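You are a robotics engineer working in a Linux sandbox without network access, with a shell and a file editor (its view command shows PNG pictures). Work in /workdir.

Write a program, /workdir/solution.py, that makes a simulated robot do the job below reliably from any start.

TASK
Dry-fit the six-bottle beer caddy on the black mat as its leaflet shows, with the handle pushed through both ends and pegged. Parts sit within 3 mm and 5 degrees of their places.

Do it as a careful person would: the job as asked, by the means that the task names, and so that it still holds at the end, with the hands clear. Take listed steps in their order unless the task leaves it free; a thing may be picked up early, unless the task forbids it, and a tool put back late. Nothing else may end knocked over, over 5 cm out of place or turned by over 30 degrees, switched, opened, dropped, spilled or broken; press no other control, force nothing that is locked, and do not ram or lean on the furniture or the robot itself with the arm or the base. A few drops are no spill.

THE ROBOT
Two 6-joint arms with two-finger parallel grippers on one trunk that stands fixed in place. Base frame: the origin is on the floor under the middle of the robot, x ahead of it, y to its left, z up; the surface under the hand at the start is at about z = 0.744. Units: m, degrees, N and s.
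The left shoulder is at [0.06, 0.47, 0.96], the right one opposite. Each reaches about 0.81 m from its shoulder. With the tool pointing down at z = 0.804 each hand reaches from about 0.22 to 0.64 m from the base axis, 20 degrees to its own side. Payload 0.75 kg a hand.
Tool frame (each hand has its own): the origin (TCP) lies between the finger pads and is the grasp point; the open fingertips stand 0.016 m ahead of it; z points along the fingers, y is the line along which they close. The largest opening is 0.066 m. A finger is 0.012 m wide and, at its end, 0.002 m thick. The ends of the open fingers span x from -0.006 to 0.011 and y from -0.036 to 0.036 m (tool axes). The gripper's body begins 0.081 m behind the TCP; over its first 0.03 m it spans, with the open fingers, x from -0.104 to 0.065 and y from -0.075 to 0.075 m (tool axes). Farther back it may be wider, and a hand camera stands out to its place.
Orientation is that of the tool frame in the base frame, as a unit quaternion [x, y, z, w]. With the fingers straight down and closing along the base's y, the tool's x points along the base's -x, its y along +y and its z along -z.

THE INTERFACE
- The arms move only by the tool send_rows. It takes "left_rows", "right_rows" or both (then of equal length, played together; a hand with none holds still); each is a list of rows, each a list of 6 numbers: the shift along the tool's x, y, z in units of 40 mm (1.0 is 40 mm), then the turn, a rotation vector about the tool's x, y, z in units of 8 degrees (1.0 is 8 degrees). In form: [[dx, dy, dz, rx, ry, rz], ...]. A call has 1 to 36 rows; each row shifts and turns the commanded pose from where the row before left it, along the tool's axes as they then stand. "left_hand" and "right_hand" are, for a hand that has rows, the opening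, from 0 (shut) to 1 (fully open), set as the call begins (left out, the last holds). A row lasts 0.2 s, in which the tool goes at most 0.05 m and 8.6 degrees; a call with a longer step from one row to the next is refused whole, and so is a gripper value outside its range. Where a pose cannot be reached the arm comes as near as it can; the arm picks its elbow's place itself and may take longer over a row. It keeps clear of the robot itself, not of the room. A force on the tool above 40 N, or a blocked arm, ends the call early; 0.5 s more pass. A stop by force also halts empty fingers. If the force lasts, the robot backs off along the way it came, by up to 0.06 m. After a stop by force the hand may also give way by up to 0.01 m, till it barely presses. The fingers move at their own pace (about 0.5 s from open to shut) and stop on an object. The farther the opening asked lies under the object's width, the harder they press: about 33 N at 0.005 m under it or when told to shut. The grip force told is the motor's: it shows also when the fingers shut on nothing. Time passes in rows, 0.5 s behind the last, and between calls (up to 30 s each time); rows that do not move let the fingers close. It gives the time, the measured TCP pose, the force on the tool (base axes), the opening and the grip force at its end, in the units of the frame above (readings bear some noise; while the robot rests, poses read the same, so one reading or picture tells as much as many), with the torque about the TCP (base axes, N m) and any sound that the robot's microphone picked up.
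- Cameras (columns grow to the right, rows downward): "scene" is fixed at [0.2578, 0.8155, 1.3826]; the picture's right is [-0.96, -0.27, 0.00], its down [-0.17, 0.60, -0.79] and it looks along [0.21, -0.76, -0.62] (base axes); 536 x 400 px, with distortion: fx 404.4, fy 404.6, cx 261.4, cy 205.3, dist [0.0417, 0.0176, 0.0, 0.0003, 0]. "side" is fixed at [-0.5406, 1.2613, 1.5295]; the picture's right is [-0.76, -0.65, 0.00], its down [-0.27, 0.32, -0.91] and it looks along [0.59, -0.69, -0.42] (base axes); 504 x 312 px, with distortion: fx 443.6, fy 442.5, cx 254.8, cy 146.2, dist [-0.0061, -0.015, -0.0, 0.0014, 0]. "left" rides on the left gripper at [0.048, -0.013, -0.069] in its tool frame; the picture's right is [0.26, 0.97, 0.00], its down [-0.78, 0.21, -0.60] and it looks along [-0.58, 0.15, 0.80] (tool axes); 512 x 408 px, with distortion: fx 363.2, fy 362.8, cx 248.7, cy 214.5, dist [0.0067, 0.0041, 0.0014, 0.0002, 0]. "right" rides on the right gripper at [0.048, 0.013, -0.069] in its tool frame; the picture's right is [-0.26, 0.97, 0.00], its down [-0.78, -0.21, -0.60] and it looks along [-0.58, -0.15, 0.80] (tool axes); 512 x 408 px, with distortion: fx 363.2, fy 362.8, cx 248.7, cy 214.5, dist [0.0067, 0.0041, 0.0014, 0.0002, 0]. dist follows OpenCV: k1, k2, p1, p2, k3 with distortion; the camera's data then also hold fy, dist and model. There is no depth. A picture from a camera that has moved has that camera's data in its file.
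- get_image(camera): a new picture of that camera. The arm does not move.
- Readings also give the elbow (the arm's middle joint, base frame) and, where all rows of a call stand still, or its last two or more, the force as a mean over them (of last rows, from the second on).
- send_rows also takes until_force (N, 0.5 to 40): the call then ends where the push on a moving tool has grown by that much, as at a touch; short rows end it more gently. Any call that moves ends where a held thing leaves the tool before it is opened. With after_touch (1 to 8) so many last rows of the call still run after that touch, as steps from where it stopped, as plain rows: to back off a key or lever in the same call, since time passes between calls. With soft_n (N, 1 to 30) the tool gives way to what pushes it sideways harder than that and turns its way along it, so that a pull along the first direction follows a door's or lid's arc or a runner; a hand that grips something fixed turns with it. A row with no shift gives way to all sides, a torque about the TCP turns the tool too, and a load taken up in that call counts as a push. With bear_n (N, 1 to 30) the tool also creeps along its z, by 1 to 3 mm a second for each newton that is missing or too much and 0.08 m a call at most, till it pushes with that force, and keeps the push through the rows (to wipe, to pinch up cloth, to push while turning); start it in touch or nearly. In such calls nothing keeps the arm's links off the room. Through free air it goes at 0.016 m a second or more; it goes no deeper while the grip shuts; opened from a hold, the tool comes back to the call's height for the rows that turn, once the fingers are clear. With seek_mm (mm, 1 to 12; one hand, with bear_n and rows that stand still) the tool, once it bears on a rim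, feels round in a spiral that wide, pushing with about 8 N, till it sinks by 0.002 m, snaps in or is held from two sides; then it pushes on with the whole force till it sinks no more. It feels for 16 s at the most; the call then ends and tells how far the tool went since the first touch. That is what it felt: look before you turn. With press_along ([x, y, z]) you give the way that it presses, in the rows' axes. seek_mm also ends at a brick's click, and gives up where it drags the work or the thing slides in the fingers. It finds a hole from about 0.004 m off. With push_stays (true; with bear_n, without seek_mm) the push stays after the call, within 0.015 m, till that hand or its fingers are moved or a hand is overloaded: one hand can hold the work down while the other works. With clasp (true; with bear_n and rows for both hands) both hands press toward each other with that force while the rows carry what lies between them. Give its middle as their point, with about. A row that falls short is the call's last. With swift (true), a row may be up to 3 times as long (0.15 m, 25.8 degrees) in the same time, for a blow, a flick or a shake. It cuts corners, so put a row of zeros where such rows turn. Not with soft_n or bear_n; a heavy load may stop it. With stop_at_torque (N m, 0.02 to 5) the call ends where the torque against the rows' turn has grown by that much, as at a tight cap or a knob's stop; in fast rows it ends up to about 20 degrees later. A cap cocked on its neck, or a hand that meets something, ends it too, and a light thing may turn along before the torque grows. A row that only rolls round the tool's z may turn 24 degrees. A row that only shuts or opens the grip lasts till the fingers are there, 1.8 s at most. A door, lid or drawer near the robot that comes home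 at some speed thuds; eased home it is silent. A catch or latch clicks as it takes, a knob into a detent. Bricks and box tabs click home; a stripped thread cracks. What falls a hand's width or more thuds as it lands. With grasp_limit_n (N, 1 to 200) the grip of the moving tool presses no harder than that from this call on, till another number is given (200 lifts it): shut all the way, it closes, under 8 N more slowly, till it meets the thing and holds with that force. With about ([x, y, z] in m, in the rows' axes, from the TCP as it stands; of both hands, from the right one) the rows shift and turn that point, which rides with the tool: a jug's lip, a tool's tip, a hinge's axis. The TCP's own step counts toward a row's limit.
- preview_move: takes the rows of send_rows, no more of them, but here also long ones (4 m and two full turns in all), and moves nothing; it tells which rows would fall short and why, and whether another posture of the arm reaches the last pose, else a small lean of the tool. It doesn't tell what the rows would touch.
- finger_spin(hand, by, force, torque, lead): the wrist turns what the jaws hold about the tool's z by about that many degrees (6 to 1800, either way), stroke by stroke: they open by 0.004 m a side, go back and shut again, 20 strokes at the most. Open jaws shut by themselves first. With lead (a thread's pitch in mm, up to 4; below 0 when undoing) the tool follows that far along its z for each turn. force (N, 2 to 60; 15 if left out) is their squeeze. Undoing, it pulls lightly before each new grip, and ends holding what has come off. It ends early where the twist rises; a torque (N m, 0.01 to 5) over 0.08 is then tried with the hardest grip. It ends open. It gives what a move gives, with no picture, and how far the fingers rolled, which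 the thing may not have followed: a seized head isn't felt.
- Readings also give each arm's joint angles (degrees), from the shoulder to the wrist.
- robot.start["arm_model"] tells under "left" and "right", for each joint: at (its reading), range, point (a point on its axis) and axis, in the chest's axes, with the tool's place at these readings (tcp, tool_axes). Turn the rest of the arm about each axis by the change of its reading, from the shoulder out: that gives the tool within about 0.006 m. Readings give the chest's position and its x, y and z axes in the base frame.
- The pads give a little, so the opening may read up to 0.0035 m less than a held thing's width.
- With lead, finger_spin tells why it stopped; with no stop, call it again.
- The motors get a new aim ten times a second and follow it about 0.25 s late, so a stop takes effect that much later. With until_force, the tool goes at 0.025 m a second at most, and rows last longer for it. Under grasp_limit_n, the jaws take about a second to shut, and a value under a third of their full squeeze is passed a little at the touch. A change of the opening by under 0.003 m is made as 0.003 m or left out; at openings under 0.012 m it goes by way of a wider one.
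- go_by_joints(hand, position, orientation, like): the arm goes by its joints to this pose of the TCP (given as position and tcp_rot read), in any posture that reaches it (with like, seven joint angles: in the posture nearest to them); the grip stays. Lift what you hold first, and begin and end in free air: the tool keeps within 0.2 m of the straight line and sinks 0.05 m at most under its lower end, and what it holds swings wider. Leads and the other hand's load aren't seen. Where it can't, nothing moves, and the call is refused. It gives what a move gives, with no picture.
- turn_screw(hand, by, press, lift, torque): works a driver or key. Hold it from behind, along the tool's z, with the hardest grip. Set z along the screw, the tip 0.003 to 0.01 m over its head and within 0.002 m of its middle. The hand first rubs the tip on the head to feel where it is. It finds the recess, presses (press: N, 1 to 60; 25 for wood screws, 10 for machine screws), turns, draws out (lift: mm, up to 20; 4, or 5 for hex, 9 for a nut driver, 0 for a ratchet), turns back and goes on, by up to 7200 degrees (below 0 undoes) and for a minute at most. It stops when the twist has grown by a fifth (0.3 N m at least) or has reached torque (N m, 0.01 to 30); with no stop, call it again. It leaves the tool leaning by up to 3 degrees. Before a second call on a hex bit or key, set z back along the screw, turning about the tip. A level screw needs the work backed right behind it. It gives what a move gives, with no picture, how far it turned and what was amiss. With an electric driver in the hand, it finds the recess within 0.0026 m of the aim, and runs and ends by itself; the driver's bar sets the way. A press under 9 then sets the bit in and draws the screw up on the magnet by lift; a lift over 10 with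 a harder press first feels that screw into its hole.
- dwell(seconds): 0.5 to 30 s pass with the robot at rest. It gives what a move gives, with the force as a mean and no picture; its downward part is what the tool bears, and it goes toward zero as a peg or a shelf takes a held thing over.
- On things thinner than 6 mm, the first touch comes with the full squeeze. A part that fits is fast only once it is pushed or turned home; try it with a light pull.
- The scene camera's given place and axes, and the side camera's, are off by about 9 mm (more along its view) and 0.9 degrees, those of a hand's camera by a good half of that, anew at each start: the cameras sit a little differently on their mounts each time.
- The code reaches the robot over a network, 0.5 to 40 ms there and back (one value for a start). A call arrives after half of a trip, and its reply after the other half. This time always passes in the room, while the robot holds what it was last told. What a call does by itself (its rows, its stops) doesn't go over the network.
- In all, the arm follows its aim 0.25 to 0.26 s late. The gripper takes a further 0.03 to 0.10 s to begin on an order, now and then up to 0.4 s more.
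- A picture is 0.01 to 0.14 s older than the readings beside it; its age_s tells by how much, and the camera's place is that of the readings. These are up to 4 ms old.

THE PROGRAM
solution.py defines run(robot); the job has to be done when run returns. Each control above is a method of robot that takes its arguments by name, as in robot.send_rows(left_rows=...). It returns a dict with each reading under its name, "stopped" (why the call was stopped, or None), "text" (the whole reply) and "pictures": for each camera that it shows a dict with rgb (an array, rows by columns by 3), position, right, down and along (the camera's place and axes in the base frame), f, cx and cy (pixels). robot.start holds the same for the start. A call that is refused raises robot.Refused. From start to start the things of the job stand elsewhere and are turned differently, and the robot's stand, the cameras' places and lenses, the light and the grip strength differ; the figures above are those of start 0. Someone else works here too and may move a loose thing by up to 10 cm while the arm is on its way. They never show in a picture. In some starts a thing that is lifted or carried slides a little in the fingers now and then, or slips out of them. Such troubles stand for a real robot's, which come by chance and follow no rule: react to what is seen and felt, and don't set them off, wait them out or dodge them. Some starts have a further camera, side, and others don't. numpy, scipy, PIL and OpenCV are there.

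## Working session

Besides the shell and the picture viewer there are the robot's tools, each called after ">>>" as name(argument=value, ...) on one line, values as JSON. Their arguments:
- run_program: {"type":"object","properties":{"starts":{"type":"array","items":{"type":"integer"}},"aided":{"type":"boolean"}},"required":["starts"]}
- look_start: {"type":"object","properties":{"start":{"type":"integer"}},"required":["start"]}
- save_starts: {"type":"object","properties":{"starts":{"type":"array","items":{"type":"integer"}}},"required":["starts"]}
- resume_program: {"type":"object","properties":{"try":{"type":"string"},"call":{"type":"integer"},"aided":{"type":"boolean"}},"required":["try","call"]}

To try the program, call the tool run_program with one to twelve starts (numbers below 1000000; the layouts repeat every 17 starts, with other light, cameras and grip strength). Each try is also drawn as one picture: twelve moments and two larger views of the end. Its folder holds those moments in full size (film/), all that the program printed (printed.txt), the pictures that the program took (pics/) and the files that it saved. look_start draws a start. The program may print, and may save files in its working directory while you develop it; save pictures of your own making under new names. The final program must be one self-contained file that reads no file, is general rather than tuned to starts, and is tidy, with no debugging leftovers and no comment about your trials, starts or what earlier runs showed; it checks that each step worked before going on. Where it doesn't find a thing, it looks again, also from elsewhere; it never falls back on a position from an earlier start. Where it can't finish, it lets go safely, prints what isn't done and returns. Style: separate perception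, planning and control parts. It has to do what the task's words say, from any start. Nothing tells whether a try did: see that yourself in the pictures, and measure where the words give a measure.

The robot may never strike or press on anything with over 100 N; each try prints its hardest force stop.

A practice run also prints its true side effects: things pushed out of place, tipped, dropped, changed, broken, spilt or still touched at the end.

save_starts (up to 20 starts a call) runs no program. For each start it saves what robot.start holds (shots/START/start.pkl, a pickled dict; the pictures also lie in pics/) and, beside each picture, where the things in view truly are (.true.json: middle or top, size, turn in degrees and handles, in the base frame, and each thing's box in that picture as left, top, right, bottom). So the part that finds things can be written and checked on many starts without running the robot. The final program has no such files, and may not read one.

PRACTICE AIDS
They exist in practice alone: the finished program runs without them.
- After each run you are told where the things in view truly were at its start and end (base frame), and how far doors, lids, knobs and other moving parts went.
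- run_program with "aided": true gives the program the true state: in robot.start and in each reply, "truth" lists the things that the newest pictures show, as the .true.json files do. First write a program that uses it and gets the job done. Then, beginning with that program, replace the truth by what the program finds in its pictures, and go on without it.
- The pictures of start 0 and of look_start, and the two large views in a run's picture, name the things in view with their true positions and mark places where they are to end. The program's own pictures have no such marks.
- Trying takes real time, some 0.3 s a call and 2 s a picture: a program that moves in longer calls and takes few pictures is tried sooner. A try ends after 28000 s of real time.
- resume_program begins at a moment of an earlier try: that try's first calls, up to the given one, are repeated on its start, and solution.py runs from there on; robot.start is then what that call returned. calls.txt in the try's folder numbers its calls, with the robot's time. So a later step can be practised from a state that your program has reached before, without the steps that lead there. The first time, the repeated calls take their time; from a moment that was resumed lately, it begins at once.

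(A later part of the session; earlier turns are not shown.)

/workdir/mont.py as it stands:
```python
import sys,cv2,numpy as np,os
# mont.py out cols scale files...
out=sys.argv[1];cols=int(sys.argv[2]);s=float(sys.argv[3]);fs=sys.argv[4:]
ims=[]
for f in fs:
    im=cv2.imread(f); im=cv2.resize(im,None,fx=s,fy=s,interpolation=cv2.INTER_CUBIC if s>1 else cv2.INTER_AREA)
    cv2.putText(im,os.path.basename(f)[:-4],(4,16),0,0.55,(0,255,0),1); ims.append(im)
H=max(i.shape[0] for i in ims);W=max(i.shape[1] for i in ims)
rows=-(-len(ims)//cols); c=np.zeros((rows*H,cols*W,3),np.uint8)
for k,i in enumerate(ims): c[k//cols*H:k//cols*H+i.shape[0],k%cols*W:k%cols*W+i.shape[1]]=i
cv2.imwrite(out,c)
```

```bash
cd /workdir && grep -n "short_divider0" runs/035_start116/log.txt | awk '$2<213' | sed 's/  */ /g' | grep -o "^[0-9]*: *[0-9]* [0-9]* [a-z]* -> [a-z]*\|short_divider0[^ ]* [^ ]*" | tr '\n' ' ' | cut -c1-2500; python3 mont.py v/a.jpg 3 0.6 $(for n in 0225_right 0227_right 0278_right 0289_left 0291_left 0299_right 0302_left 0304_right 0313_right; do echo runs/035_start116/ov/$n.jpg; done)
```

```text
74: 21 113 look -> right short_divider0 319/0.56 145: 85 162 regain ->  short_divider0', False) 147: 85 162 look -> left short_divider0 165/0.57! 160: 89 167 look -> left short_divider0 281/0.48 165: 91 170 regain ->  short_divider0', False) 178: 96 178 look -> right short_divider0 212/0.39 249: 142 225 regain ->  short_divider0', True) 277: 162 245 regain ->  short_divider0', False) 280: 164 248 regain ->  short_divider0', False) 
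```

View /workdir/v/a.jpg

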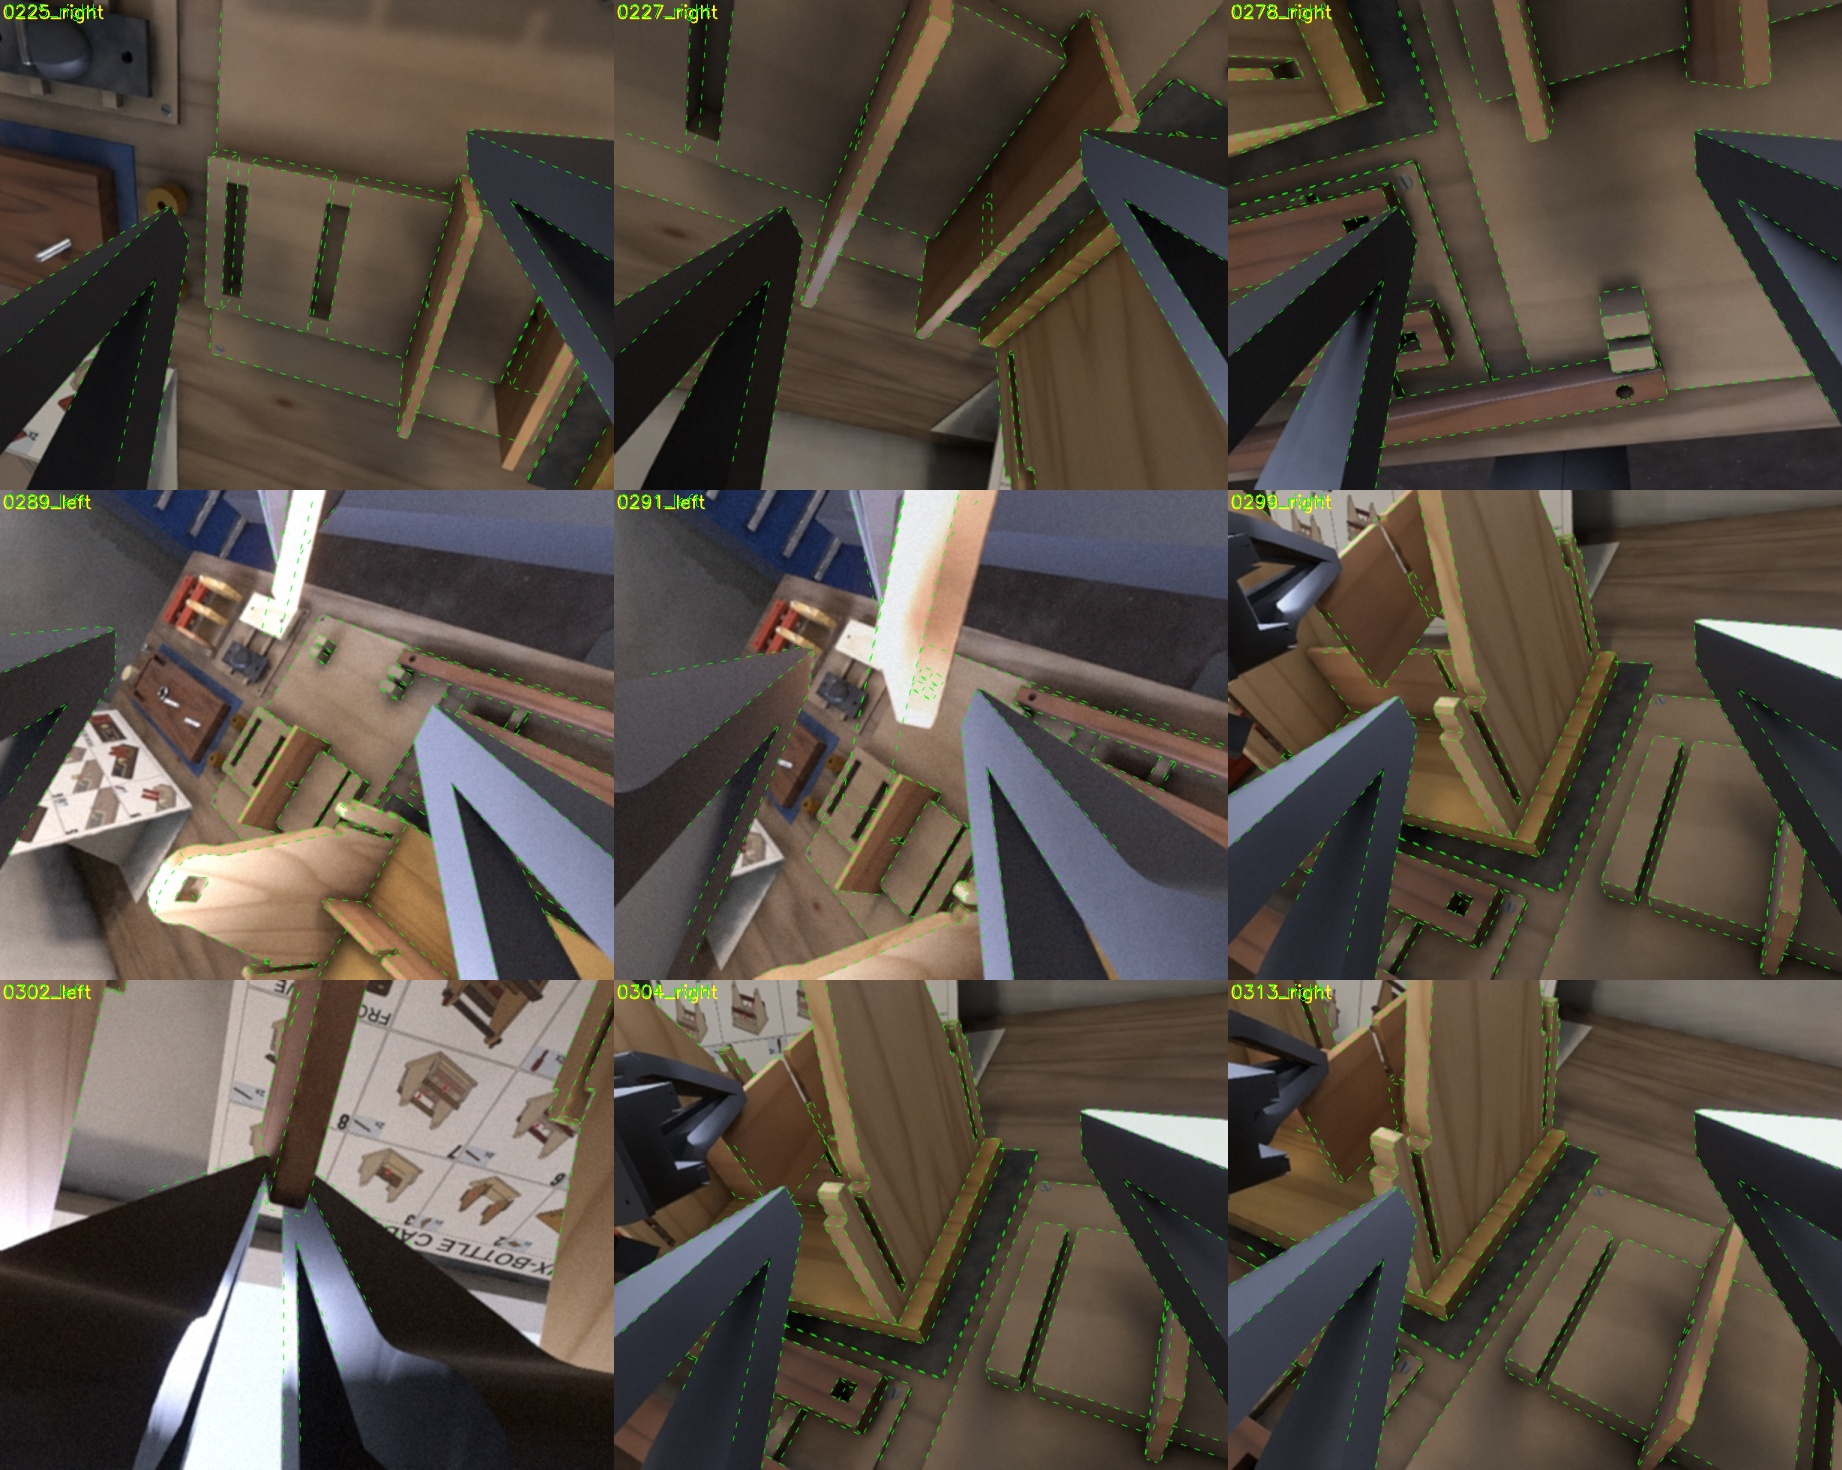

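```bash
cd /workdir && cat src/e_track.py
```

```text
# ---------------------------------------------------------------- perception: matching edges

class Evidence:
    """How much edge (pixels) of a body a picture should show, and which share of it is there beyond chance.

    Both are given for all edges, and then for those that tell the body's place along each of its axes."""

    def __init__(self, amount=np.zeros(4), found=np.zeros(4)):
        self.amount, self.found = amount, found
        self.support = found / np.maximum(amount, 1e-6)

    def __add__(self, other):
        return Evidence(self.amount + other.amount, self.found + other.found)

    @property
    def margin(self):
        return self.found - 0.25 * self.amount

    @property
    def votes(self):
        """What it adds to the trust in the body."""
        return np.r_[self.margin[0] / 30, (self.found[1:] - 0.15 * self.amount[1:]) / 10]

    @property
    def against(self):
        return self.votes.min() < -0.4


class Sighting:
    """One picture, set against what the world is believed to be."""

    def __init__(self, world, name, picture):
        self.world, self.belief, self.picture, self.name = world, world.belief, picture, name
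        self.camera = world.cameras[name]
        self.rng = np.random.default_rng(0)
        self.play = {body: self.belief.cov[body.slot, body.slot].copy() for body in world.bodies}
        self.evidence, self.refound = {}, []

    def solids(self):
        """What can be seen: (frame, shape, pose) of the bodies and the fingers, and the boxes of the arms."""
        solids = [(body, body.shape, body.pose) for body in self.world.present()]
        screens = [PEEPHOLE.at(body.pose) for body in self.world.present() if body.kind is PANEL]
        for hand in self.world.hands.values():
            solids += [(hand, shape, pose) for shape, pose in hand.fingers()]
            if hand is not self.camera.parent:
                screens.append(hand.boxes())
            else:
                screens += [roots.at(hand.pose @ shift(y=side * hand.opening / 2)) for side, roots in FINGER_ROOTS.items()]
        return solids, Boxes.join(screens)

    def stretches(self, frames, firm=None, spacing=12, margin=3):
        """The visible edges of some frames, with how each error moves their pixels.

        Firm edges are those that the body's own play leaves in place; firm=None takes all."""
        lens, picture, eye = self.camera.lens, self.picture, self.camera.pose
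        picture.set_lens(lens.value)
        solids, screens = self.solids()
        wanted = [k for k, solid in enumerate(solids) if solid[0] in frames]
        seen = Stretches(picture, eye, [solid[1:] for solid in solids], wanted, screens, spacing, margin)
        pull = picture.flow(local(eye, seen.point)) @ eye[:3, :3].T
        pull = np.concatenate([pull, np.cross(seen.point[:, None], pull)], 2)
        flow, own = np.zeros((len(pull), 2, len(self.belief.cov))), self.camera.motion()
        still, axis = np.ones(len(pull), bool), np.ones((len(pull), 4))
        for k in np.unique(seen.owner):
            body, mine = solids[k][0], seen.owner == k
            flow[mine] = pull[mine] @ (body.motion() - own)
            rows = np.einsum("ni,nij->nj", seen.normal[mine], pull[mine]) @ adjoint(body.pose)
            axis[mine, 1:] = unit(rows[:, :3]) ** 2
            if body in self.play and body.root is not body:
                still[mine] = np.sum(rows @ self.play[body] * rows, 1) < 2.0 ** 2
        flow[:, :, lens.slot] = np.dstack([seen.pixel - picture.centre, np.tile(np.eye(2), (len(pull), 1, 1))])
        seen.add(flow=flow, rows=np.einsum("ni,nij->nj", seen.normal, flow), firm=still, axis=axis,
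                 plainness=np.array([solid[1].plainness for solid in solids])[seen.owner],
                 edge=seen.edge + 1000 * seen.owner, owner=np.array([frames.index(solids[k][0]) for k in seen.owner], int))
        if firm is not None:
            seen.keep(still == firm)
        return seen

    def worth(self, seen, trust=1.0):
        """The weight of each stretch: those of one edge share its bias."""
        trust = trust * np.minimum(seen.length / 10, 1) * np.where(seen.crowded(), 0.15, 1)
        _, edge = np.unique(seen.edge, return_inverse=True)
        scale = self.picture.focal[0] / norm(seen.point - self.camera.pose[:3, 3])
        bias = (0.3 if self.name in HANDS else 1.5) ** 2 + (0.2 * MM * scale) ** 2
        return trust / (0.4 ** 2 + bias * np.bincount(edge, trust)[edge] / 2)

    def search(self, frames, firm, start, blur):
        """The correction that lays the edges best on those of the picture; None if there is no need to search."""
        seen = self.stretches(frames, None if firm else firm, spacing=20, margin=-25 if blur > 3 else 0)
        seen.keep(self.rng.permutation(len(seen))[:260])
        leading = seen.firm | (not firm)
        if leading.sum() < 2:
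            return None
        used = np.flatnonzero(np.any(seen.flow != 0, (0, 1)))
        values, vectors = np.linalg.eigh(self.belief.cov[np.ix_(used, used)])
        whiten = vectors[:, values > 1e-14] / np.sqrt(values[values > 1e-14])
        root = self.belief.cov[:, used] @ whiten
        moves, across = seen.flow.reshape(-1, len(root)) @ root, seen.rows[leading] @ root
        squares, modes = np.linalg.eigh(2 * across.T @ across / len(across))
        count = min(np.sum(squares > 1.0), 7)
        if count == 0:
            return None
        sizes, modes = np.sqrt(squares[-count:]), modes.T[-count:]
        now, moves = modes @ whiten.T @ start[used], (modes @ moves.T).astype(np.float32)
        layers = self.picture.edges.layers(seen.normal)
        weights, pixels = (seen.length / np.where(leading, 20, 30)).astype(np.float32), seen.pixel.astype(np.float32)

        def score(steps):
            shifted = pixels + (steps.astype(np.float32) @ moves).reshape(len(steps), -1, 2)
            return self.picture.edges.near(shifted, layers, blur) @ weights - 0.15 * np.sum((steps + now) ** 2, 1)

        width = np.ones(count) * 1.3 if blur > 3 else np.minimum(1.2, 3 / sizes)
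        number = int(np.clip(150 * np.prod(np.maximum(width * sizes / blur, 1)), 600, 20000))
        steps = self.rng.normal(size=(number, count)) * width * self.rng.uniform(0.3, 1.2, (number, 1))
        for jitter in (1.2, 0.8, 0.5, 0.3):
            best = steps[np.argsort(-score(steps))[:50]]
            noise = self.rng.normal(size=(1000, count)) * np.minimum(jitter * blur / sizes, 0.4)
            steps = np.vstack([best, np.repeat(best, 20, 0) + noise])
        return start + root @ (steps[np.argmax(score(steps))] @ modes)

    def solve(self, seen, start, sigma):
        """The correction that fits the stretches to the steps that lie about sigma from them."""
        likely = seen.strength * np.exp(-0.5 * ((seen.offset - seen.moved[:, None]) / sigma) ** 2)
        total = likely.sum(1)
        misses = np.sum(likely * seen.offset, 1) / np.maximum(total, 1e-9)
        seen.add(weight=self.worth(seen, total / (total + 0.08)) / max(sigma, 1) ** 2)
        used, _, gain = self.belief.gain(seen.rows, seen.weight)
        step = gain @ (seen.rows[:, used].T @ (seen.weight * (misses + seen.rows @ start)))
        seen.add(moved=seen.rows @ (step - start))
        return step

    def probe(self, frames, firm=None):
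        """The stretches, with the colour steps that lie across them."""
        seen = self.stretches(frames, firm)
        offset, strength = self.picture.steps(seen.pixel, seen.normal, seen.length, 8)
        seen.add(offset=offset, strength=strength, moved=np.zeros(len(seen)))
        return seen

    @staticmethod
    def weigh(seen, count):
        """The evidence for each of the frames."""
        near = np.abs(seen.offset - seen.moved[:, None])
        hit = np.max(seen.strength * np.exp(-0.5 * (near / 1.0) ** 2), 1, initial=0)
        chance = np.sum(seen.strength * ((near > 2.5) & (near < 8)), 1) * 0.2
        amounts = [seen.axis.T * seen.length * (seen.owner == k) for k in range(count)]
        return [Evidence(amount @ seen.plainness, amount @ (hit - chance)) for amount in amounts]

    def lay(self, frames, firm=None):
        """Fits the frames' edges to the picture, and keeps the result as far as the picture bears it out."""
        saved, step = self.belief.save(), np.zeros(len(self.belief.cov))

        def move_to(new):
            self.belief.restore(saved)
            self.belief.correct(new)
            return new

        searched = False
        for blur in (4, 2.5):
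            found = self.search(frames, firm, step, blur)
            if found is not None:
                step, searched = move_to(found), True
        for sigmas in ((2.5, 2, 1.5), (1.5, 1.1, 0.9)):
            seen, start = self.probe(frames, firm), step
            if len(seen) < 2:
                move_to(0 * step)
                return False
            for sigma in sigmas:
                step = self.solve(seen, start, sigma)
            move_to(step)
        for k, evidence in enumerate(self.weigh(seen, len(frames))):
            doubted = evidence.margin < (np.array([10, 5, 5, 5]) if searched and len(frames) == 1 else -3)
            seen.keep((seen.owner != k) | np.all(seen.axis[:, doubted] < 0.3, 1))
        if len(seen) < 2 or sum(self.weigh(seen, len(frames)), Evidence()).margin[0] < (10 if searched else 0):
            move_to(0 * step)
            return False
        move_to(self.solve(seen, start, 0.8))
        self.belief.cov = self.belief.narrowed(seen.rows, seen.weight)
        return True

    def absorb(self):
        """Takes the picture in. While it matches poorly, other ways to lay the edges are tried."""
        saved, tries = self.belief.save(), []
        for _ in range(3):
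            self.belief.restore(saved)
            self.lay_all()
            total = self.total(self.evidence)
            tries.append((total.margin[0], self.belief.save()))
            if total.support[0] > (0.4 if self.name in HANDS else 0.3):
                return
        self.belief.restore(max(tries, key=lambda each: each[0])[1])
        self.assess()

    def lay_all(self):
        """Lays the edges that stand firmly together, and the loose ones body by body, the plainest first."""
        bodies = self.world.present()
        seen = self.stretches(bodies, spacing=25, margin=-10)
        firm, loose = (np.bincount(seen.owner, seen.length * mask, len(bodies)) for mask in (seen.firm, ~seen.firm))
        groups = [(amount / 2, [body], False) for body, amount in zip(bodies, loose)]
        for root in {body.root: None for body in bodies}:
            family = [k for k, body in enumerate(bodies) if (body.root is root and firm[k] > 0) or body.parent is root]
            groups.append((firm[family].sum(), [bodies[k] for k in family], True))
        for amount, frames, still in sorted(groups, key=lambda group: -group[0]):
            if amount > 10:
                self.lay(frames, still)
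        self.assess()

    def assess(self):
        bodies = self.world.present()
        self.evidence = dict(zip(bodies, self.weigh(self.probe(bodies), len(bodies))))
        to_bench = inv(self.world.bench.pose)
        carried = [body.boxes.grown(1.5 * MM) for body in bodies if isinstance(body.parent, Hand)]
        self.eye, self.screens = to_bench @ self.camera.pose, Boxes.join([self.arms(), *carried]).at(to_bench)

    def arms(self):
        fingers = [shape.boxes.at(pose) for hand in self.world.hands.values() for shape, pose in hand.fingers()]
        return Boxes.join([self.solids()[1], *fingers]).grown(1.5 * MM)

    def total(self, bodies):
        return sum((self.evidence[body] for body in bodies), Evidence())

    def regain(self, body):
        """Looks near its last place for a body that is not there, and for what is fitted to it."""
        frames = self.world.family(body)
        saved, before, overall = self.belief.save(), self.total(frames), self.total(self.evidence)
        body.disturb(*body.play())
        if self.lay(frames) and (body.place is not None or body.parent is not self.world.bench or self.world.overlap(body) < 4 * MM):
            self.assess()
            after = self.total(frames)
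            gain = min(after.margin[0] - max(before.margin[0], 0), self.total(self.evidence).margin[0] - overall.margin[0])
            if after.support[0] > (0.27 if after.votes[1] > 2 else 0.35) and not after.against and gain > 15:
                self.refound.append(body)
                return True
        self.belief.restore(saved)
        self.assess()
        return False

    def slide(self, body):
        """Shifts a long part along its length if the picture shows that it ends elsewhere."""
        clue = Clue(self.picture, self.camera.pose, self.arms(), [each for each in self.world.present() if each is not body])
        shifts = np.arange(-100, 101, 2) * MM
        steps = frame(place=np.outer(shifts, EX))
        scores = clue.score(Marks(body.shape.edges, body.shape.soft, 1200), body.pose @ steps, 2.5)
        if body.parent is not self.world.bench or body.value[2, 3] > 0.15:  # only what lies about can have gone far
            scores = scores - 100 * (shifts / (40 * MM)) ** 2
        if scores.max() < max(scores[49:52].max(), 0) + 25:
            return
        saved, before = self.belief.save(), self.evidence[body]
        body.value = body.value @ steps[np.argmax(scores)]
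        body.disturb(spread((5, 0.5, 0.5), 0.3))
        self.lay([body])
        self.assess()
        after = self.evidence[body]
        if after.support[0] > 0.3 and after.votes[:2].sum() > before.votes[:2].sum() + 1 and not after.against:
            self.refound.append(body)
        else:
            self.belief.restore(saved)
            self.assess()

    def roll(self, handle):
        """Turns the handle about its length if the picture shows its bores on the other two faces."""
        before, quarter = self.evidence[handle].found[0], frame(rx(90 * DEG))
        handle.relabel(quarter)
        self.assess()
        if self.evidence[handle].found[0] < before + 15:
            handle.relabel(inv(quarter))
            self.assess()

    def regain_parts(self, recent):
        free = [part for part in self.evidence if part.kind and (part.place is None or part.kind in (PANEL, LONG, PEG) or part is recent)]
        for part in sorted(free, key=lambda each: self.evidence[each].margin[0]):
            if self.evidence[part].against:
                self.regain(part)
        return self.total(self.evidence).margin[0]

    def review(self, recent=None):
        """Looks again for the parts that can shift, or for the whole caddy, if the picture speaks against them."""
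        caddy, saved = self.total(self.world.family(self.world.floor)), self.belief.save()
        margin = self.regain_parts(recent)
        if caddy.margin[0] < 0.08 * caddy.amount[0] - 10:
            unmoved = self.belief.save()
            self.belief.restore(saved)
            self.assess()
            if not self.regain(self.world.floor) or self.regain_parts(recent) < margin + 30:
                self.belief.restore(unmoved)
                self.assess()
        for body in self.evidence:
            if body.may_slide and (body is recent or body.place is not None):
                self.slide(body)
                if body.kind is HANDLE and body.place is None:
                    self.roll(body)
        for body, evidence in self.evidence.items():
            body.trust = np.full(2, 0.5) if body in self.refound else np.clip(body.trust + evidence.votes[:2], -1, 3)
```

```bash
cd /workdir && python3 mont.py v/a.jpg 3 0.6 $(for n in 0021_right 0085_left 0096_right 0142_regain 0162_regain 0164_regain; do echo runs/035_start116/ov/$n.jpg; done); cat src/f_find.py
```

```text
# ---------------------------------------------------------------- perception: finding what is not where it was

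class Marks:
    """Points spread evenly along the edges of a solid."""

    def __init__(self, edges, soft, count):
        lengths = norm(edges[:, 1] - edges[:, 0])
        ends = np.cumsum(lengths)
        at = (np.arange(count) + 0.5) * ends[-1] / count
        row = np.searchsorted(ends, at)
        along = unit(edges[row, 1] - edges[row, 0])
        self.point, self.step = edges[row, 1] - along * (ends[row] - at)[:, None], along * ends[-1] / count
        self.faces, self.soft = edges[row, 2:], soft[row]
        self.inner = self.point - 2.5 * MM * self.faces.sum(1)

    def shown(self, eyes):
        """For each place of an eye, the marks that are turned toward it."""
        first, second = (eyes @ face.T > np.sum(face * self.point, 1) for face in self.faces.transpose(1, 0, 2))
        return np.where(self.soft, first != second, first | second)


class Clue:
    """What one picture shows besides the things that are known."""

    CELL, FAR = 4, 5.0

    def __init__(self, picture, eye, screens, bodies=(), table=None):
        """screens: boxes in whose outline nothing can be told; table: the pose of the table, if it is known."""
        self.picture, self.eye = picture, eye
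        cells = np.dstack(np.meshgrid(*[np.arange(0, n, self.CELL) + self.CELL / 2 for n in picture.size]))
        ends = apply(eye, picture.rays(cells).reshape(-1, 3) * self.FAR)

        def depth(sets):
            shares = np.min([np.ones(len(ends)), *[boxes.entry(eye[:3, 3], ends) for boxes in sets]], 0)
            fine = np.kron(shares.reshape(cells.shape[:2]), np.ones((self.CELL, self.CELL)))
            return fine[:picture.size[1], :picture.size[0]].astype(np.float32) * self.FAR

        solids = [(body.shape, body.pose) for body in bodies] + ([] if table is None else [(TABLE_TOP, table)])
        screened = depth([screens])
        self.depth = np.minimum(screened, depth([shape.boxes.at(pose) for shape, pose in solids]))
        unknown = ((screened > self.depth) | (screened == self.FAR)).astype(np.uint8)
        if solids:
            known = Stretches(picture, eye, solids, range(len(solids)), screens, margin=-5)
            halves = known.normal[:, ::-1] * [0.5, -0.5] * known.length[:, None]
            cv2.polylines(unknown, np.round(np.stack([known.pixel - halves, known.pixel + halves], 1)).astype(np.int32), False, 0, 3)
        self.edges, self.unknown = Edges(picture.edges.strength * unknown, picture.edges.angle), unknown > 0
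        painted = depth([body.boxes.grown(2 * MM) for body in bodies if body.kind and body.kind.red])
        self.red = np.where((painted <= self.depth) & (painted < self.FAR), np.minimum(picture.redness, 0), picture.redness)

    def pixels(self, points):
        """The pixels of points in the camera's axes, their indices, and whether the points are in sight."""
        pixels = self.picture.project(points)
        u, v = np.moveaxis(np.clip(pixels + 0.5, 0, self.picture.size - 1).astype(np.int32), -1, 0)
        clear = (points[..., 2] > 0.03) & (points[..., 2] < self.depth[v, u] * 1.02 + 4 * MM)
        return pixels, (v, u), clear & self.picture.inside(pixels)

    def score(self, marks, poses, blur, red=None):
        return np.concatenate([self.weigh(marks, some, blur, red)[0] for some in np.array_split(poses, len(poses) // 500 + 1)])

    def weigh(self, marks, poses, blur, red):
        """For each pose of a solid: how much edge (pixels) speaks for it, less what speaks against it, and how much is in sight."""
        to_camera = inv(self.eye) @ poses
        turns, places = to_camera[:, :3, :3].transpose(0, 2, 1), to_camera[:, None, :3, 3]
        shown = marks.shown(inv(to_camera)[:, :3, 3])
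        points = (marks.point @ turns + places)[shown]
        pixels, index, clear = self.pixels(points)
        clear &= self.unknown[index]
        shown[shown], points, pixels = clear, points[clear], pixels[clear]
        steps = (marks.step @ turns)[shown]
        steps = (steps[:, :2] - points[:, :2] * steps[:, 2:] / points[:, 2:]) / points[:, 2:] * self.picture.focal
        values = self.edges.near(pixels, self.edges.layers(steps[:, ::-1] * [1, -1]), blur) - 0.2
        if red is not None:
            colour = self.red[self.pixels((marks.inner @ turns + places)[shown])[1]]
            values += 0.5 * colour if red else -0.5 * np.maximum(colour, 0)
        return [np.bincount(np.nonzero(shown)[0], weights * norm(steps), len(poses)) for weights in (values, 1)]

    def guesses(self, marks, turns, red, rng):
        """Poses, with these turns up to a heading, that lay some mark on some edge and rest about on what lies behind."""
        weights = self.edges.strength ** 2 * (self.depth < self.FAR)
        if red:
            weights = weights * np.maximum(cv2.dilate(self.red, np.ones((5, 5))), 0.002)
        count = len(turns)
        v, u = np.divmod(np.searchsorted(np.cumsum(weights, dtype=float), rng.random(count) * weights.sum(dtype=float) * 0.9999), weights.shape[1])
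        along = np.c_[-np.sin(self.edges.angle[v, u]), np.cos(self.edges.angle[v, u])]
        ray, beside = (self.picture.rays(np.c_[u, v] + step) @ self.eye[:3, :3].T for step in (0.0, along))
        plane, mark = np.cross(ray, beside), rng.integers(len(marks.point), size=count)
        point, step = (np.einsum("nij,nj->ni", turns, column[mark]) for column in (marks.point, marks.step))
        a, b = np.sum(plane[:, :2] * step[:, :2], 1), plane[:, 1] * step[:, 0] - plane[:, 0] * step[:, 1]
        either = np.arccos(np.clip(-plane[:, 2] * step[:, 2] / np.maximum(np.hypot(a, b), 1e-15), -1, 1))
        swing = rz(np.where(np.hypot(a, b) > 1e-12, np.arctan2(b, a) + either * rng.choice([-1, 1], count), rng.uniform(0, 7, count)))
        rise = point[:, 2] - (turns[:, 2] @ marks.point.T).min(1) + rng.normal(0, 12 * MM, count) * (rng.random(count) < 0.4)
        places = self.eye[:3, 3] + ray * (self.depth[v, u] - rise / np.maximum(-ray[:, 2], 0.2))[:, None]
        return frame(swing @ turns, places - np.einsum("nij,nj->ni", swing, point))


class Finder:
    """Searches pictures for a part, in whatever pose it lies."""

    def __init__(self, world, sightings, refuted=(), near=None):
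        """refuted: places at which the part has been looked for in vain; near: a place from which it will not have gone far."""
        self.world, self.rng = world, np.random.default_rng()
        bodies, bench = [body for body in world.present() if not isinstance(body.parent, Hand)], world.bench.pose
        self.ground = Boxes.join([TABLE.at(bench), *[body.boxes for body in bodies]])
        self.clues = [Clue(each.picture, bench @ each.eye, Boxes.join([each.screens, SURROUNDINGS]).at(bench), bodies, bench)
                      for each in sightings]
        self.close = [clue for clue, each in zip(self.clues, sightings) if each.name in HANDS]
        self.refuted, self.near = refuted, near

    def turns(self, part, count):
        """Turns in which the part may have come to rest: as it was, on one of its sides, or leaning."""
        size = part.shape.high - part.shape.low
        sides = np.array([ry(-90 * DEG), ry(90 * DEG), rx(90 * DEG), rx(-90 * DEG), np.eye(3), rx(np.pi), part.pose[:3, :3]])
        odds = np.r_[np.repeat(1 / size, 2), np.sum(1 / size)]
        leans = self.rng.normal(0, 20 * DEG, (count, 3)) * (self.rng.random((count, 3)) < 0.25)
        return sides[self.rng.choice(7, count, p=odds / odds.sum())] @ Rotation.from_rotvec(leans).as_matrix()

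    def score(self, part, marks, poses, blur):
        """What the pictures say for each pose; less if the part would float or stick in something."""
        score = sum(clue.score(marks, poses, blur, part.kind.red) for clue in self.clues)
        for place in self.refuted:
            score[norm(poses[:, :3, 3] - place) < 0.3 * part.shape.radius + 10 * MM] = 0
        if self.near is not None:
            score /= 1 + (norm((poses[:, :3, 3] - self.near)[:, :2]) / 0.3) ** 2
        rows = score > 0
        floating = np.maximum(part.shape.boxes.at(poses[rows]).clearance(self.ground, 30 * MM), 0)
        sunk = part.shape.core.at(poses[rows]).clearance(self.ground, 0)
        score[rows] /= 1 + (floating / (12 * MM)) ** 2 + (sunk / (8 * MM)) ** 2
        return score

    def witnesses(self, part, pose):
        """The places of the hand cameras that have seen a part plainly at a pose, and how many have seen that it is not there."""
        marks, enough = Marks(part.shape.edges, part.shape.soft, 300), 400 * part.shape.radius + 25
        weighed = [(clue, *np.ravel(clue.weigh(marks, pose[None], 2.5, part.kind.red))) for clue in self.close]
        return ([clue.eye[:3, 3] for clue, score, amount in weighed if score > max(0.22 * amount * part.shape.plainness, enough)],
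                sum(score < -max(0.1 * amount, enough / 2) for _, score, amount in weighed))

    def best(self, part):
        """The pose for which the pictures speak most, and by how much (pixels of edge)."""
        shape, rng = part.shape, self.rng
        marks, poses = Marks(shape.edges, shape.soft, 130), []
        for clue in self.clues:
            guesses = clue.guesses(marks, self.turns(part, 5000), part.kind.red, rng)
            poses.append(guesses[np.argsort(-clue.score(marks, guesses, 4, part.kind.red))[:150]])
        poses = np.concatenate([*poses, part.pose[None]])
        scores = self.score(part, marks, poses, 4)
        size = shape.high - shape.low
        stride = np.r_[4 * MM + 0.06 * size, 12 * MM / np.sqrt(np.sum(size ** 2) - size ** 2)]
        for kept, blur, share in ((100, 4, 1), (70, 4, 1), (50, 4, 0.7), (30, 2.5, 0.6), (20, 2.5, 0.5), (12, 2.5, 0.3),
                                  (8, 1.5, 0.3), (6, 1.5, 0.2), (4, 1.5, 0.15), (3, 1.5, 0.1)):
            poses = poses[np.argsort(-scores)[:kept]]
            steps = rng.normal(size=(len(poses), 900 // kept, 6)) * stride * share
            steps *= (rng.random(steps.shape) < 0.45) * (np.arange(steps.shape[1]) > 0)[:, None]
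            turns = Rotation.from_rotvec(steps[..., 3:].reshape(-1, 3)).as_matrix().reshape(*steps.shape[:2], 3, 3)
            heirs = poses[:, None] @ frame(turns, steps[..., :3] + shape.middle - turns @ shape.middle)
            scores = self.score(part, marks, heirs.reshape(-1, 4, 4), blur).reshape(len(poses), -1)
            poses, scores = heirs[np.arange(len(poses)), np.argmax(scores, 1)], scores.max(1)
        return poses[np.argmax(scores)], scores.max()


def bench_guesses(world):
    """For each camera, the pose of the bench that fits its picture best."""
    solids = [(shape, np.eye(4)) for shape in (*RACKS, MAT)] + [(kind.shape, pose) for kind, pose, _ in RACKED]
    edges = np.vstack([shape.edges @ pose[:3, :3].T + np.outer([1, 1, 0, 0], pose[:3, 3]) for shape, pose in solids])
    soft, rng = np.concatenate([shape.soft for shape, _ in solids]), np.random.default_rng(0)
    marks, arms = Marks(edges, soft, 500), Boxes.join([hand.boxes() for hand in world.hands.values()])
    for name, picture in sorted(world.pictures.items(), key=lambda item: item[0] in HANDS):
        clue = Clue(picture, world.cameras[name].pose, arms)
        steps = rng.uniform([0.4, -0.3, -25 * DEG], [0.7, 0.3, 25 * DEG], (12000, 3))
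        for blur, jitter in ((5, 12), (4, 6), (2.5, 3), (1.5, 1)):
            poses = frame(rz(steps[:, 2]), np.c_[steps[:, :2], np.full(len(steps), TABLE_HEIGHT)])
            order = np.argsort(-clue.score(marks, poses, blur))[:60]
            steps = np.repeat(steps[order], 20, 0) + rng.normal(size=(1200, 3)) * jitter * [MM, MM, 0.25 * DEG]
        yield poses[order[0]]


def first_sight(start):
    """The world as the first pictures show it, and the sightings of it."""
    tried = []
    for bench in bench_guesses(World(start)):
        world = World(start)
        world.furnish(bench)
        sightings = [Sighting(world, name, world.pictures[name]) for name in sorted(world.pictures, key=HANDS.__contains__)]
        for sighting in sightings:
            if sighting.name in HANDS:
                sighting.lay([world.hands[sighting.name]])
            sighting.absorb()
        for sighting in sightings:
            sighting.assess()
        support = min(sighting.total(world.present()).support[0] for sighting in sightings if sighting.name in HANDS)
        tried.append((support, world, sightings))
        if support > 0.4:
            break
    return max(tried, key=lambda each: each[0])
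```

View /workdir/v/a.jpg

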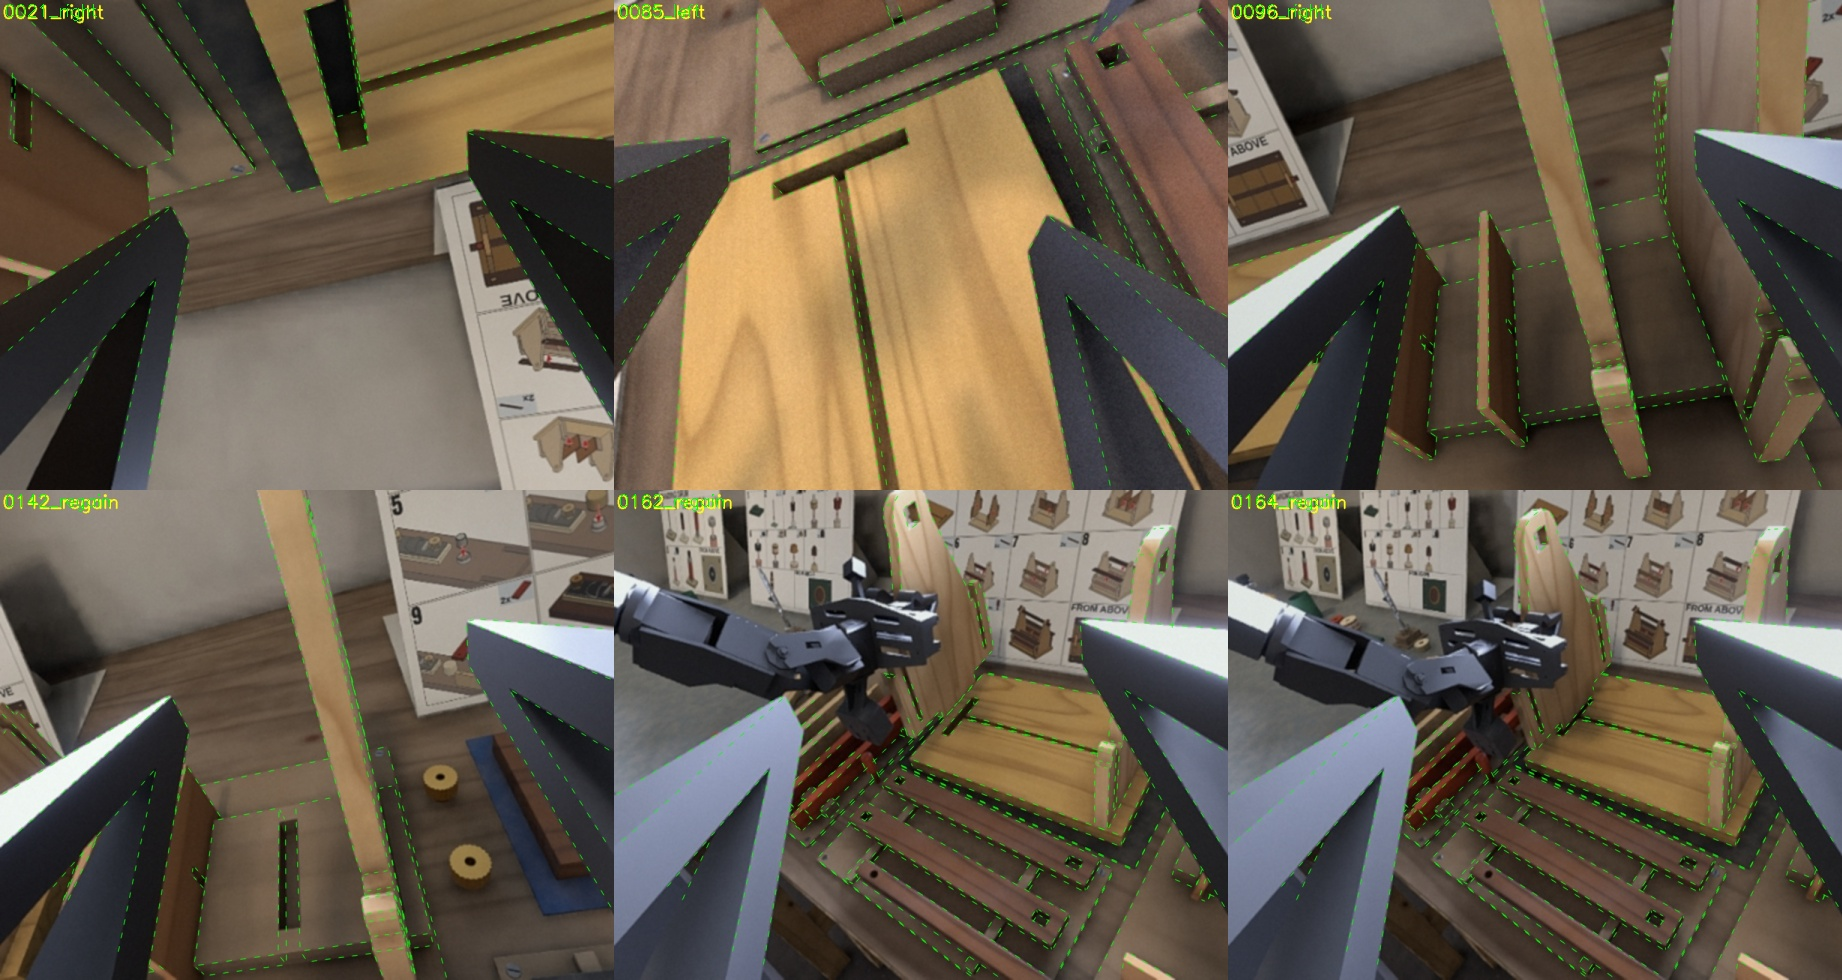

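```bash
cd /workdir && sed -n 60,327p src/d_belief.py
```

```text
        self.value = np.zeros(3)
        self.slot = belief.add(self, [0.008, 2.0, 2.0])

    def correct(self, step):
        self.value = self.value + step


class Frame:
    """Something rigid. Its value is its pose in its parent's axes."""

    def __init__(self, belief, parent, value, deviations):
        self.belief, self.parent, self.value = belief, parent, value
        self.slot = belief.add(self, deviations)

    def correct(self, step):
        self.value = self.value @ twist(step)

    @property
    def pose(self):
        return self.value if self.parent is None else self.parent.pose @ self.value

    def motion(self):
        """How each error moves this frame: rows of shift and turn about the base's origin."""
        out = np.zeros((6, len(self.belief.cov))) if self.parent is None else self.parent.motion()
        out[:, self.slot] = adjoint(self.pose)
        return out

    def against(self, other, at):
        """How each error moves this frame against another, in the axes of the pose 'at'."""
        return adjoint(inv(at)) @ (self.motion() - other.motion())

    def doubt(self, other, at=None):
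        """Standard deviations of this frame's place and turn against another."""
        rows = self.against(other, self.pose if at is None else at)
        return np.sqrt(np.abs(np.sum(rows @ self.belief.cov * rows, 1)))

    def attach(self, parent):
        """From now on this frame moves with another parent."""
        change = np.eye(len(self.belief.cov))
        change[self.slot] = self.against(parent, self.pose)
        self.belief.cov = change @ self.belief.cov @ change.T
        self.parent, self.value = parent, inv(parent.pose) @ self.pose

    def relabel(self, turn):
        """Gives the frame other axes."""
        change = np.eye(len(self.belief.cov))
        change[self.slot, self.slot] = adjoint(inv(turn))
        self.belief.cov, self.value = change @ self.belief.cov @ change.T, self.value @ turn

    def disturb(self, deviations, at=None):
        """Adds doubt, given in the axes of the pose 'at'."""
        carry = np.eye(6) if at is None else adjoint(inv(self.pose) @ at)
        self.belief.cov[self.slot, self.slot] += carry * np.square(deviations) @ carry.T

    def reset(self, pose, deviations):
        """Forgets what was known: the frame is at about this pose."""
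        self.value = inv(self.parent.pose) @ pose
        self.belief.cov[self.slot] = self.belief.cov[:, self.slot] = 0
        self.disturb(deviations)

    def constrain(self, other, at, misses, deviations):
        """Takes in that this frame has to move by the misses against another, where the deviation is finite."""
        known = np.isfinite(deviations)
        self.belief.measure(self.against(other, at)[known], np.asarray(misses)[known], deviations[known])


class Body(Frame):
    """A solid in the scene. A part also has a kind."""

    rest = None  # its pose on the bench when it was last taken up

    def __init__(self, belief, parent, value, deviations, shape, kind=None):
        super().__init__(belief, parent, value, deviations)
        self.shape, self.kind = shape, kind
        self.lost = self.sought = False
        self.trust = np.zeros(2)  # how far pictures have lately borne out its pose, and its place along its length; 1 is enough
        self.place = None  # where it belongs, in the floor's axes, once it is fitted

    @property
    def root(self):
        """The frame with which this one stands or moves."""
        if self.kind is FLOOR or isinstance(self.parent, Hand):
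            return self
        return self.parent

    @property
    def boxes(self):
        return self.shape.boxes.at(self.pose)

    @property
    def may_slide(self):
        return self.kind is HANDLE or (self.place is None and self.shape.radius > 0.1)

    @property
    def sureness(self):
        return self.trust.min() if self.may_slide else self.trust[0]

    def confine(self):
        """The joints keep a fitted part near its place."""
        off = local(self.place, self.value[:3, 3]) * [self.kind not in SLIDING, 1, 0]
        self.value = moved(self.value, self.place[:3, :3] @ (np.clip(off, -1.8 * MM, 1.8 * MM) - off))

    def play(self):
        """How a part may have shifted unseen, and the pose in whose axes that is told."""
        if isinstance(self.parent, Hand):
            return spread((6, 1, 6), (2, 6, 2)), self.parent.pose @ frame(place=PAD)
        if self.place is not None and self.kind is not FLOOR:
            return spread((5 if self.kind in SLIDING else 1.5, 1, 3), (7 if self.kind is LONG else 2.5, 1, 0.7)), self.pose
        along = 8 if self.kind is FLOOR else max(200 * self.shape.radius, 8)
        return spread((along, 8, 0.5), (0.3, 0.3, 4)), frame(rz(heading(self.pose)), self.pose[:3, 3])


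class Hand(Frame):
    """A tool frame. Its value is a wobble on top of the joints' readings, offsets and give under load."""

    WOBBLE, PLAY = spread(0.7, 0.12), np.array([0.12, 0.15, 0.15, 0.25, 0.25, 0.25]) * DEG

    class Joints:
        def __init__(self, belief, linkage):
            self.belief, self.linkage, self.value = belief, linkage, np.zeros(18)
            self.slot = belief.add(self, np.r_[np.array([0.8, 1.0, 1.2, 2, 2, 2]) * DEG, Hand.PLAY,
                                               np.array([0, 0.1, 0.15, 0.5, 0.5, 0.5]) * DEG])
            self.read = np.zeros(6)

        def correct(self, step):
            self.value = self.value + step

        def mix(self, read):
            return np.hstack([np.eye(6), np.eye(6), np.diag(self.linkage.loads(read))])

        def true(self, read):
            return read + self.mix(read) @ self.value

        def state(self):
            key = (self.read.tobytes(), self.value.tobytes())
            if getattr(self, "key", None) != key:
                q = self.true(self.read)
                self.key, self.known = key, (q, self.linkage.tool(q), self.linkage.screws(q) @ self.mix(self.read))
            return self.known

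        @property
        def pose(self):
            return self.state()[1]

        def motion(self):
            out = np.zeros((6, len(self.belief.cov)))
            out[:, self.slot] = self.state()[2]
            return out

    def __init__(self, belief, name):
        self.name, self.linkage = name, Linkage(name)
        super().__init__(belief, Hand.Joints(belief, self.linkage), np.eye(4), self.WOBBLE)
        self.opening = FULL_OPEN

    @property
    def q(self):
        """The joint angles that the arm truly has."""
        return self.parent.state()[0]

    def reading_for(self, q):
        """What the joints read when the tool is truly where the angles q put it."""
        q = self.linkage.joints(self.linkage.tool(q) @ inv(self.value))
        return q - (self.parent.true(q) - q)

    def follow(self, reply):
        """Takes in a reading; the tool's pose tells the joint angles more finely than they are given."""
        read = np.delete(reply[self.name + "_joint angles"], 2) * DEG
        tool = self.linkage.tool(read)
        told = frame(Rotation.from_quat(reply[self.name + "_tcp_rot"]).as_matrix(), reply[self.name + "_position"])
        rows = np.vstack([adjoint(inv(tool)) @ self.linkage.screws(read) / spread(0.06, 0.035)[:, None], np.eye(6) / (0.03 * DEG)])
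        read = read + np.linalg.lstsq(rows, np.r_[gap(tool, told) / spread(0.06, 0.035), np.zeros(6)], rcond=None)[0]
        self.opening = max(reply[self.name + "_gripper_width"], 0)
        self.move(read)

    def move(self, read):
        """The farther the arm moves, the less its old wobble tells."""
        kept = np.exp(-max(norm(read - self.parent.read) - 0.15 * DEG, 0) / 0.6)
        self.parent.read = read
        play = np.arange(6, 12) + self.parent.slot.start
        index, cov = np.r_[play, self.slot], self.belief.cov
        cov[index] *= kept
        cov[:, index] *= kept
        cov[index, index] += (1 - kept ** 2) * np.r_[self.PLAY, self.WOBBLE] ** 2
        self.parent.value[6:12] *= kept
        self.value = blend(np.eye(4), self.value, kept)

    def boxes(self):
        return Boxes.join([self.linkage.hand(self.opening).at(self.pose), self.linkage.links(self.q)])

    def fingers(self):
        return [(shape, self.pose @ shift(y=side * self.opening / 2)) for side, shape in FINGERS.items()]


class Camera(Frame):
    def __init__(self, belief, parent, value):
        super().__init__(belief, parent, value, spread((6, 6, 10), 0.7) if parent is None else spread((3, 3, 8), 0.55))
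        self.lens = Lens(belief)


class World:
    """The robot, the bench and the parts, as far as they are known."""

    def __init__(self, start):
        self.belief = Belief()
        self.hands = {name: Hand(self.belief, name) for name in HANDS}
        self.follow(start)
        self.cameras, self.pictures = {}, {name: Picture(data) for name, data in start["pictures"].items()}
        for name, picture in self.pictures.items():
            hand = self.hands.get(name)
            self.cameras[name] = Camera(self.belief, hand, inv(hand.pose) @ picture.told if hand else picture.told)
        self.bench, self.bodies, self.searching = None, [], False

    def follow(self, reply):
        for hand in self.hands.values():
            hand.follow(reply)

    def furnish(self, bench):
        """Expects the racks, and the parts in them, on a bench at about this pose."""
        self.bench = Frame(self.belief, None, bench, spread((10, 10, 3), (0.15, 0.15, 1)))
        self.mat = Body(self.belief, self.bench, shift(x=0.7 * MM), spread((0.7, 0.7, 0.2), (0.02, 0.02, 0.2)), MAT)
        self.bodies = [Body(self.belief, self.bench, np.eye(4), spread((1, 1, 0.3), 0.05), shape) for shape in RACKS]
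        self.bodies.append(self.mat)
        for kind, pose, play in RACKED:
            part = Body(self.belief, self.bench, pose, spread(0.3, 0.2), kind.shape, kind)
            part.disturb(spread((*play[:2], 0), (0, 0, play[2])))
            self.bodies.append(part)
        for _ in PEG.places:
            self.bodies.append(Body(self.belief, self.bench, np.eye(4), spread(1, 1), PEG.shape, PEG))
            self.bodies[-1].lost = True
        self.floor = self.parts(FLOOR)[0]
        self.floor.place = np.eye(4)

    def parts(self, kind=None):
        return [body for body in self.bodies if body.kind and kind in (None, body.kind)]

    def fitted(self, kind=None):
        return [part for part in self.parts(kind) if part.place is not None]

    def loose(self, kind=None):
        return [part for part in self.parts(kind) if part.place is None and part.parent is self.bench]

    def lose(self, part):
        part.attach(self.bench)
        part.lost, part.place, part.trust[:] = True, np.eye(4) if part is self.floor else None, 0

    def present(self):
        return [body for body in self.bodies if not body.lost]

    def family(self, body):
        return [each for each in self.present() if body in (each, each.parent)]

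    def held(self, hand):
        return next((body for body in self.bodies if body.parent is hand), None)

    def other(self, hand):
        return next(each for each in self.hands.values() if each is not hand)

    def idle(self):
        return [hand for hand in self.hands.values() if not self.held(hand)]

    def overlap(self, body):
        """How deep a body would stick in the other things."""
        others = [each.boxes for each in self.present() if body not in (each, each.parent) and each is not body.parent]
        return -float(body.shape.core.at(body.pose).clearance(Boxes.join([TABLE.at(self.bench.pose), *others]), 0))

    def slack(self, body):
        """How much room a body is given beyond its outline."""
        return 4 * MM if body.kind is PEG and body.parent is self.bench else 0.0
```

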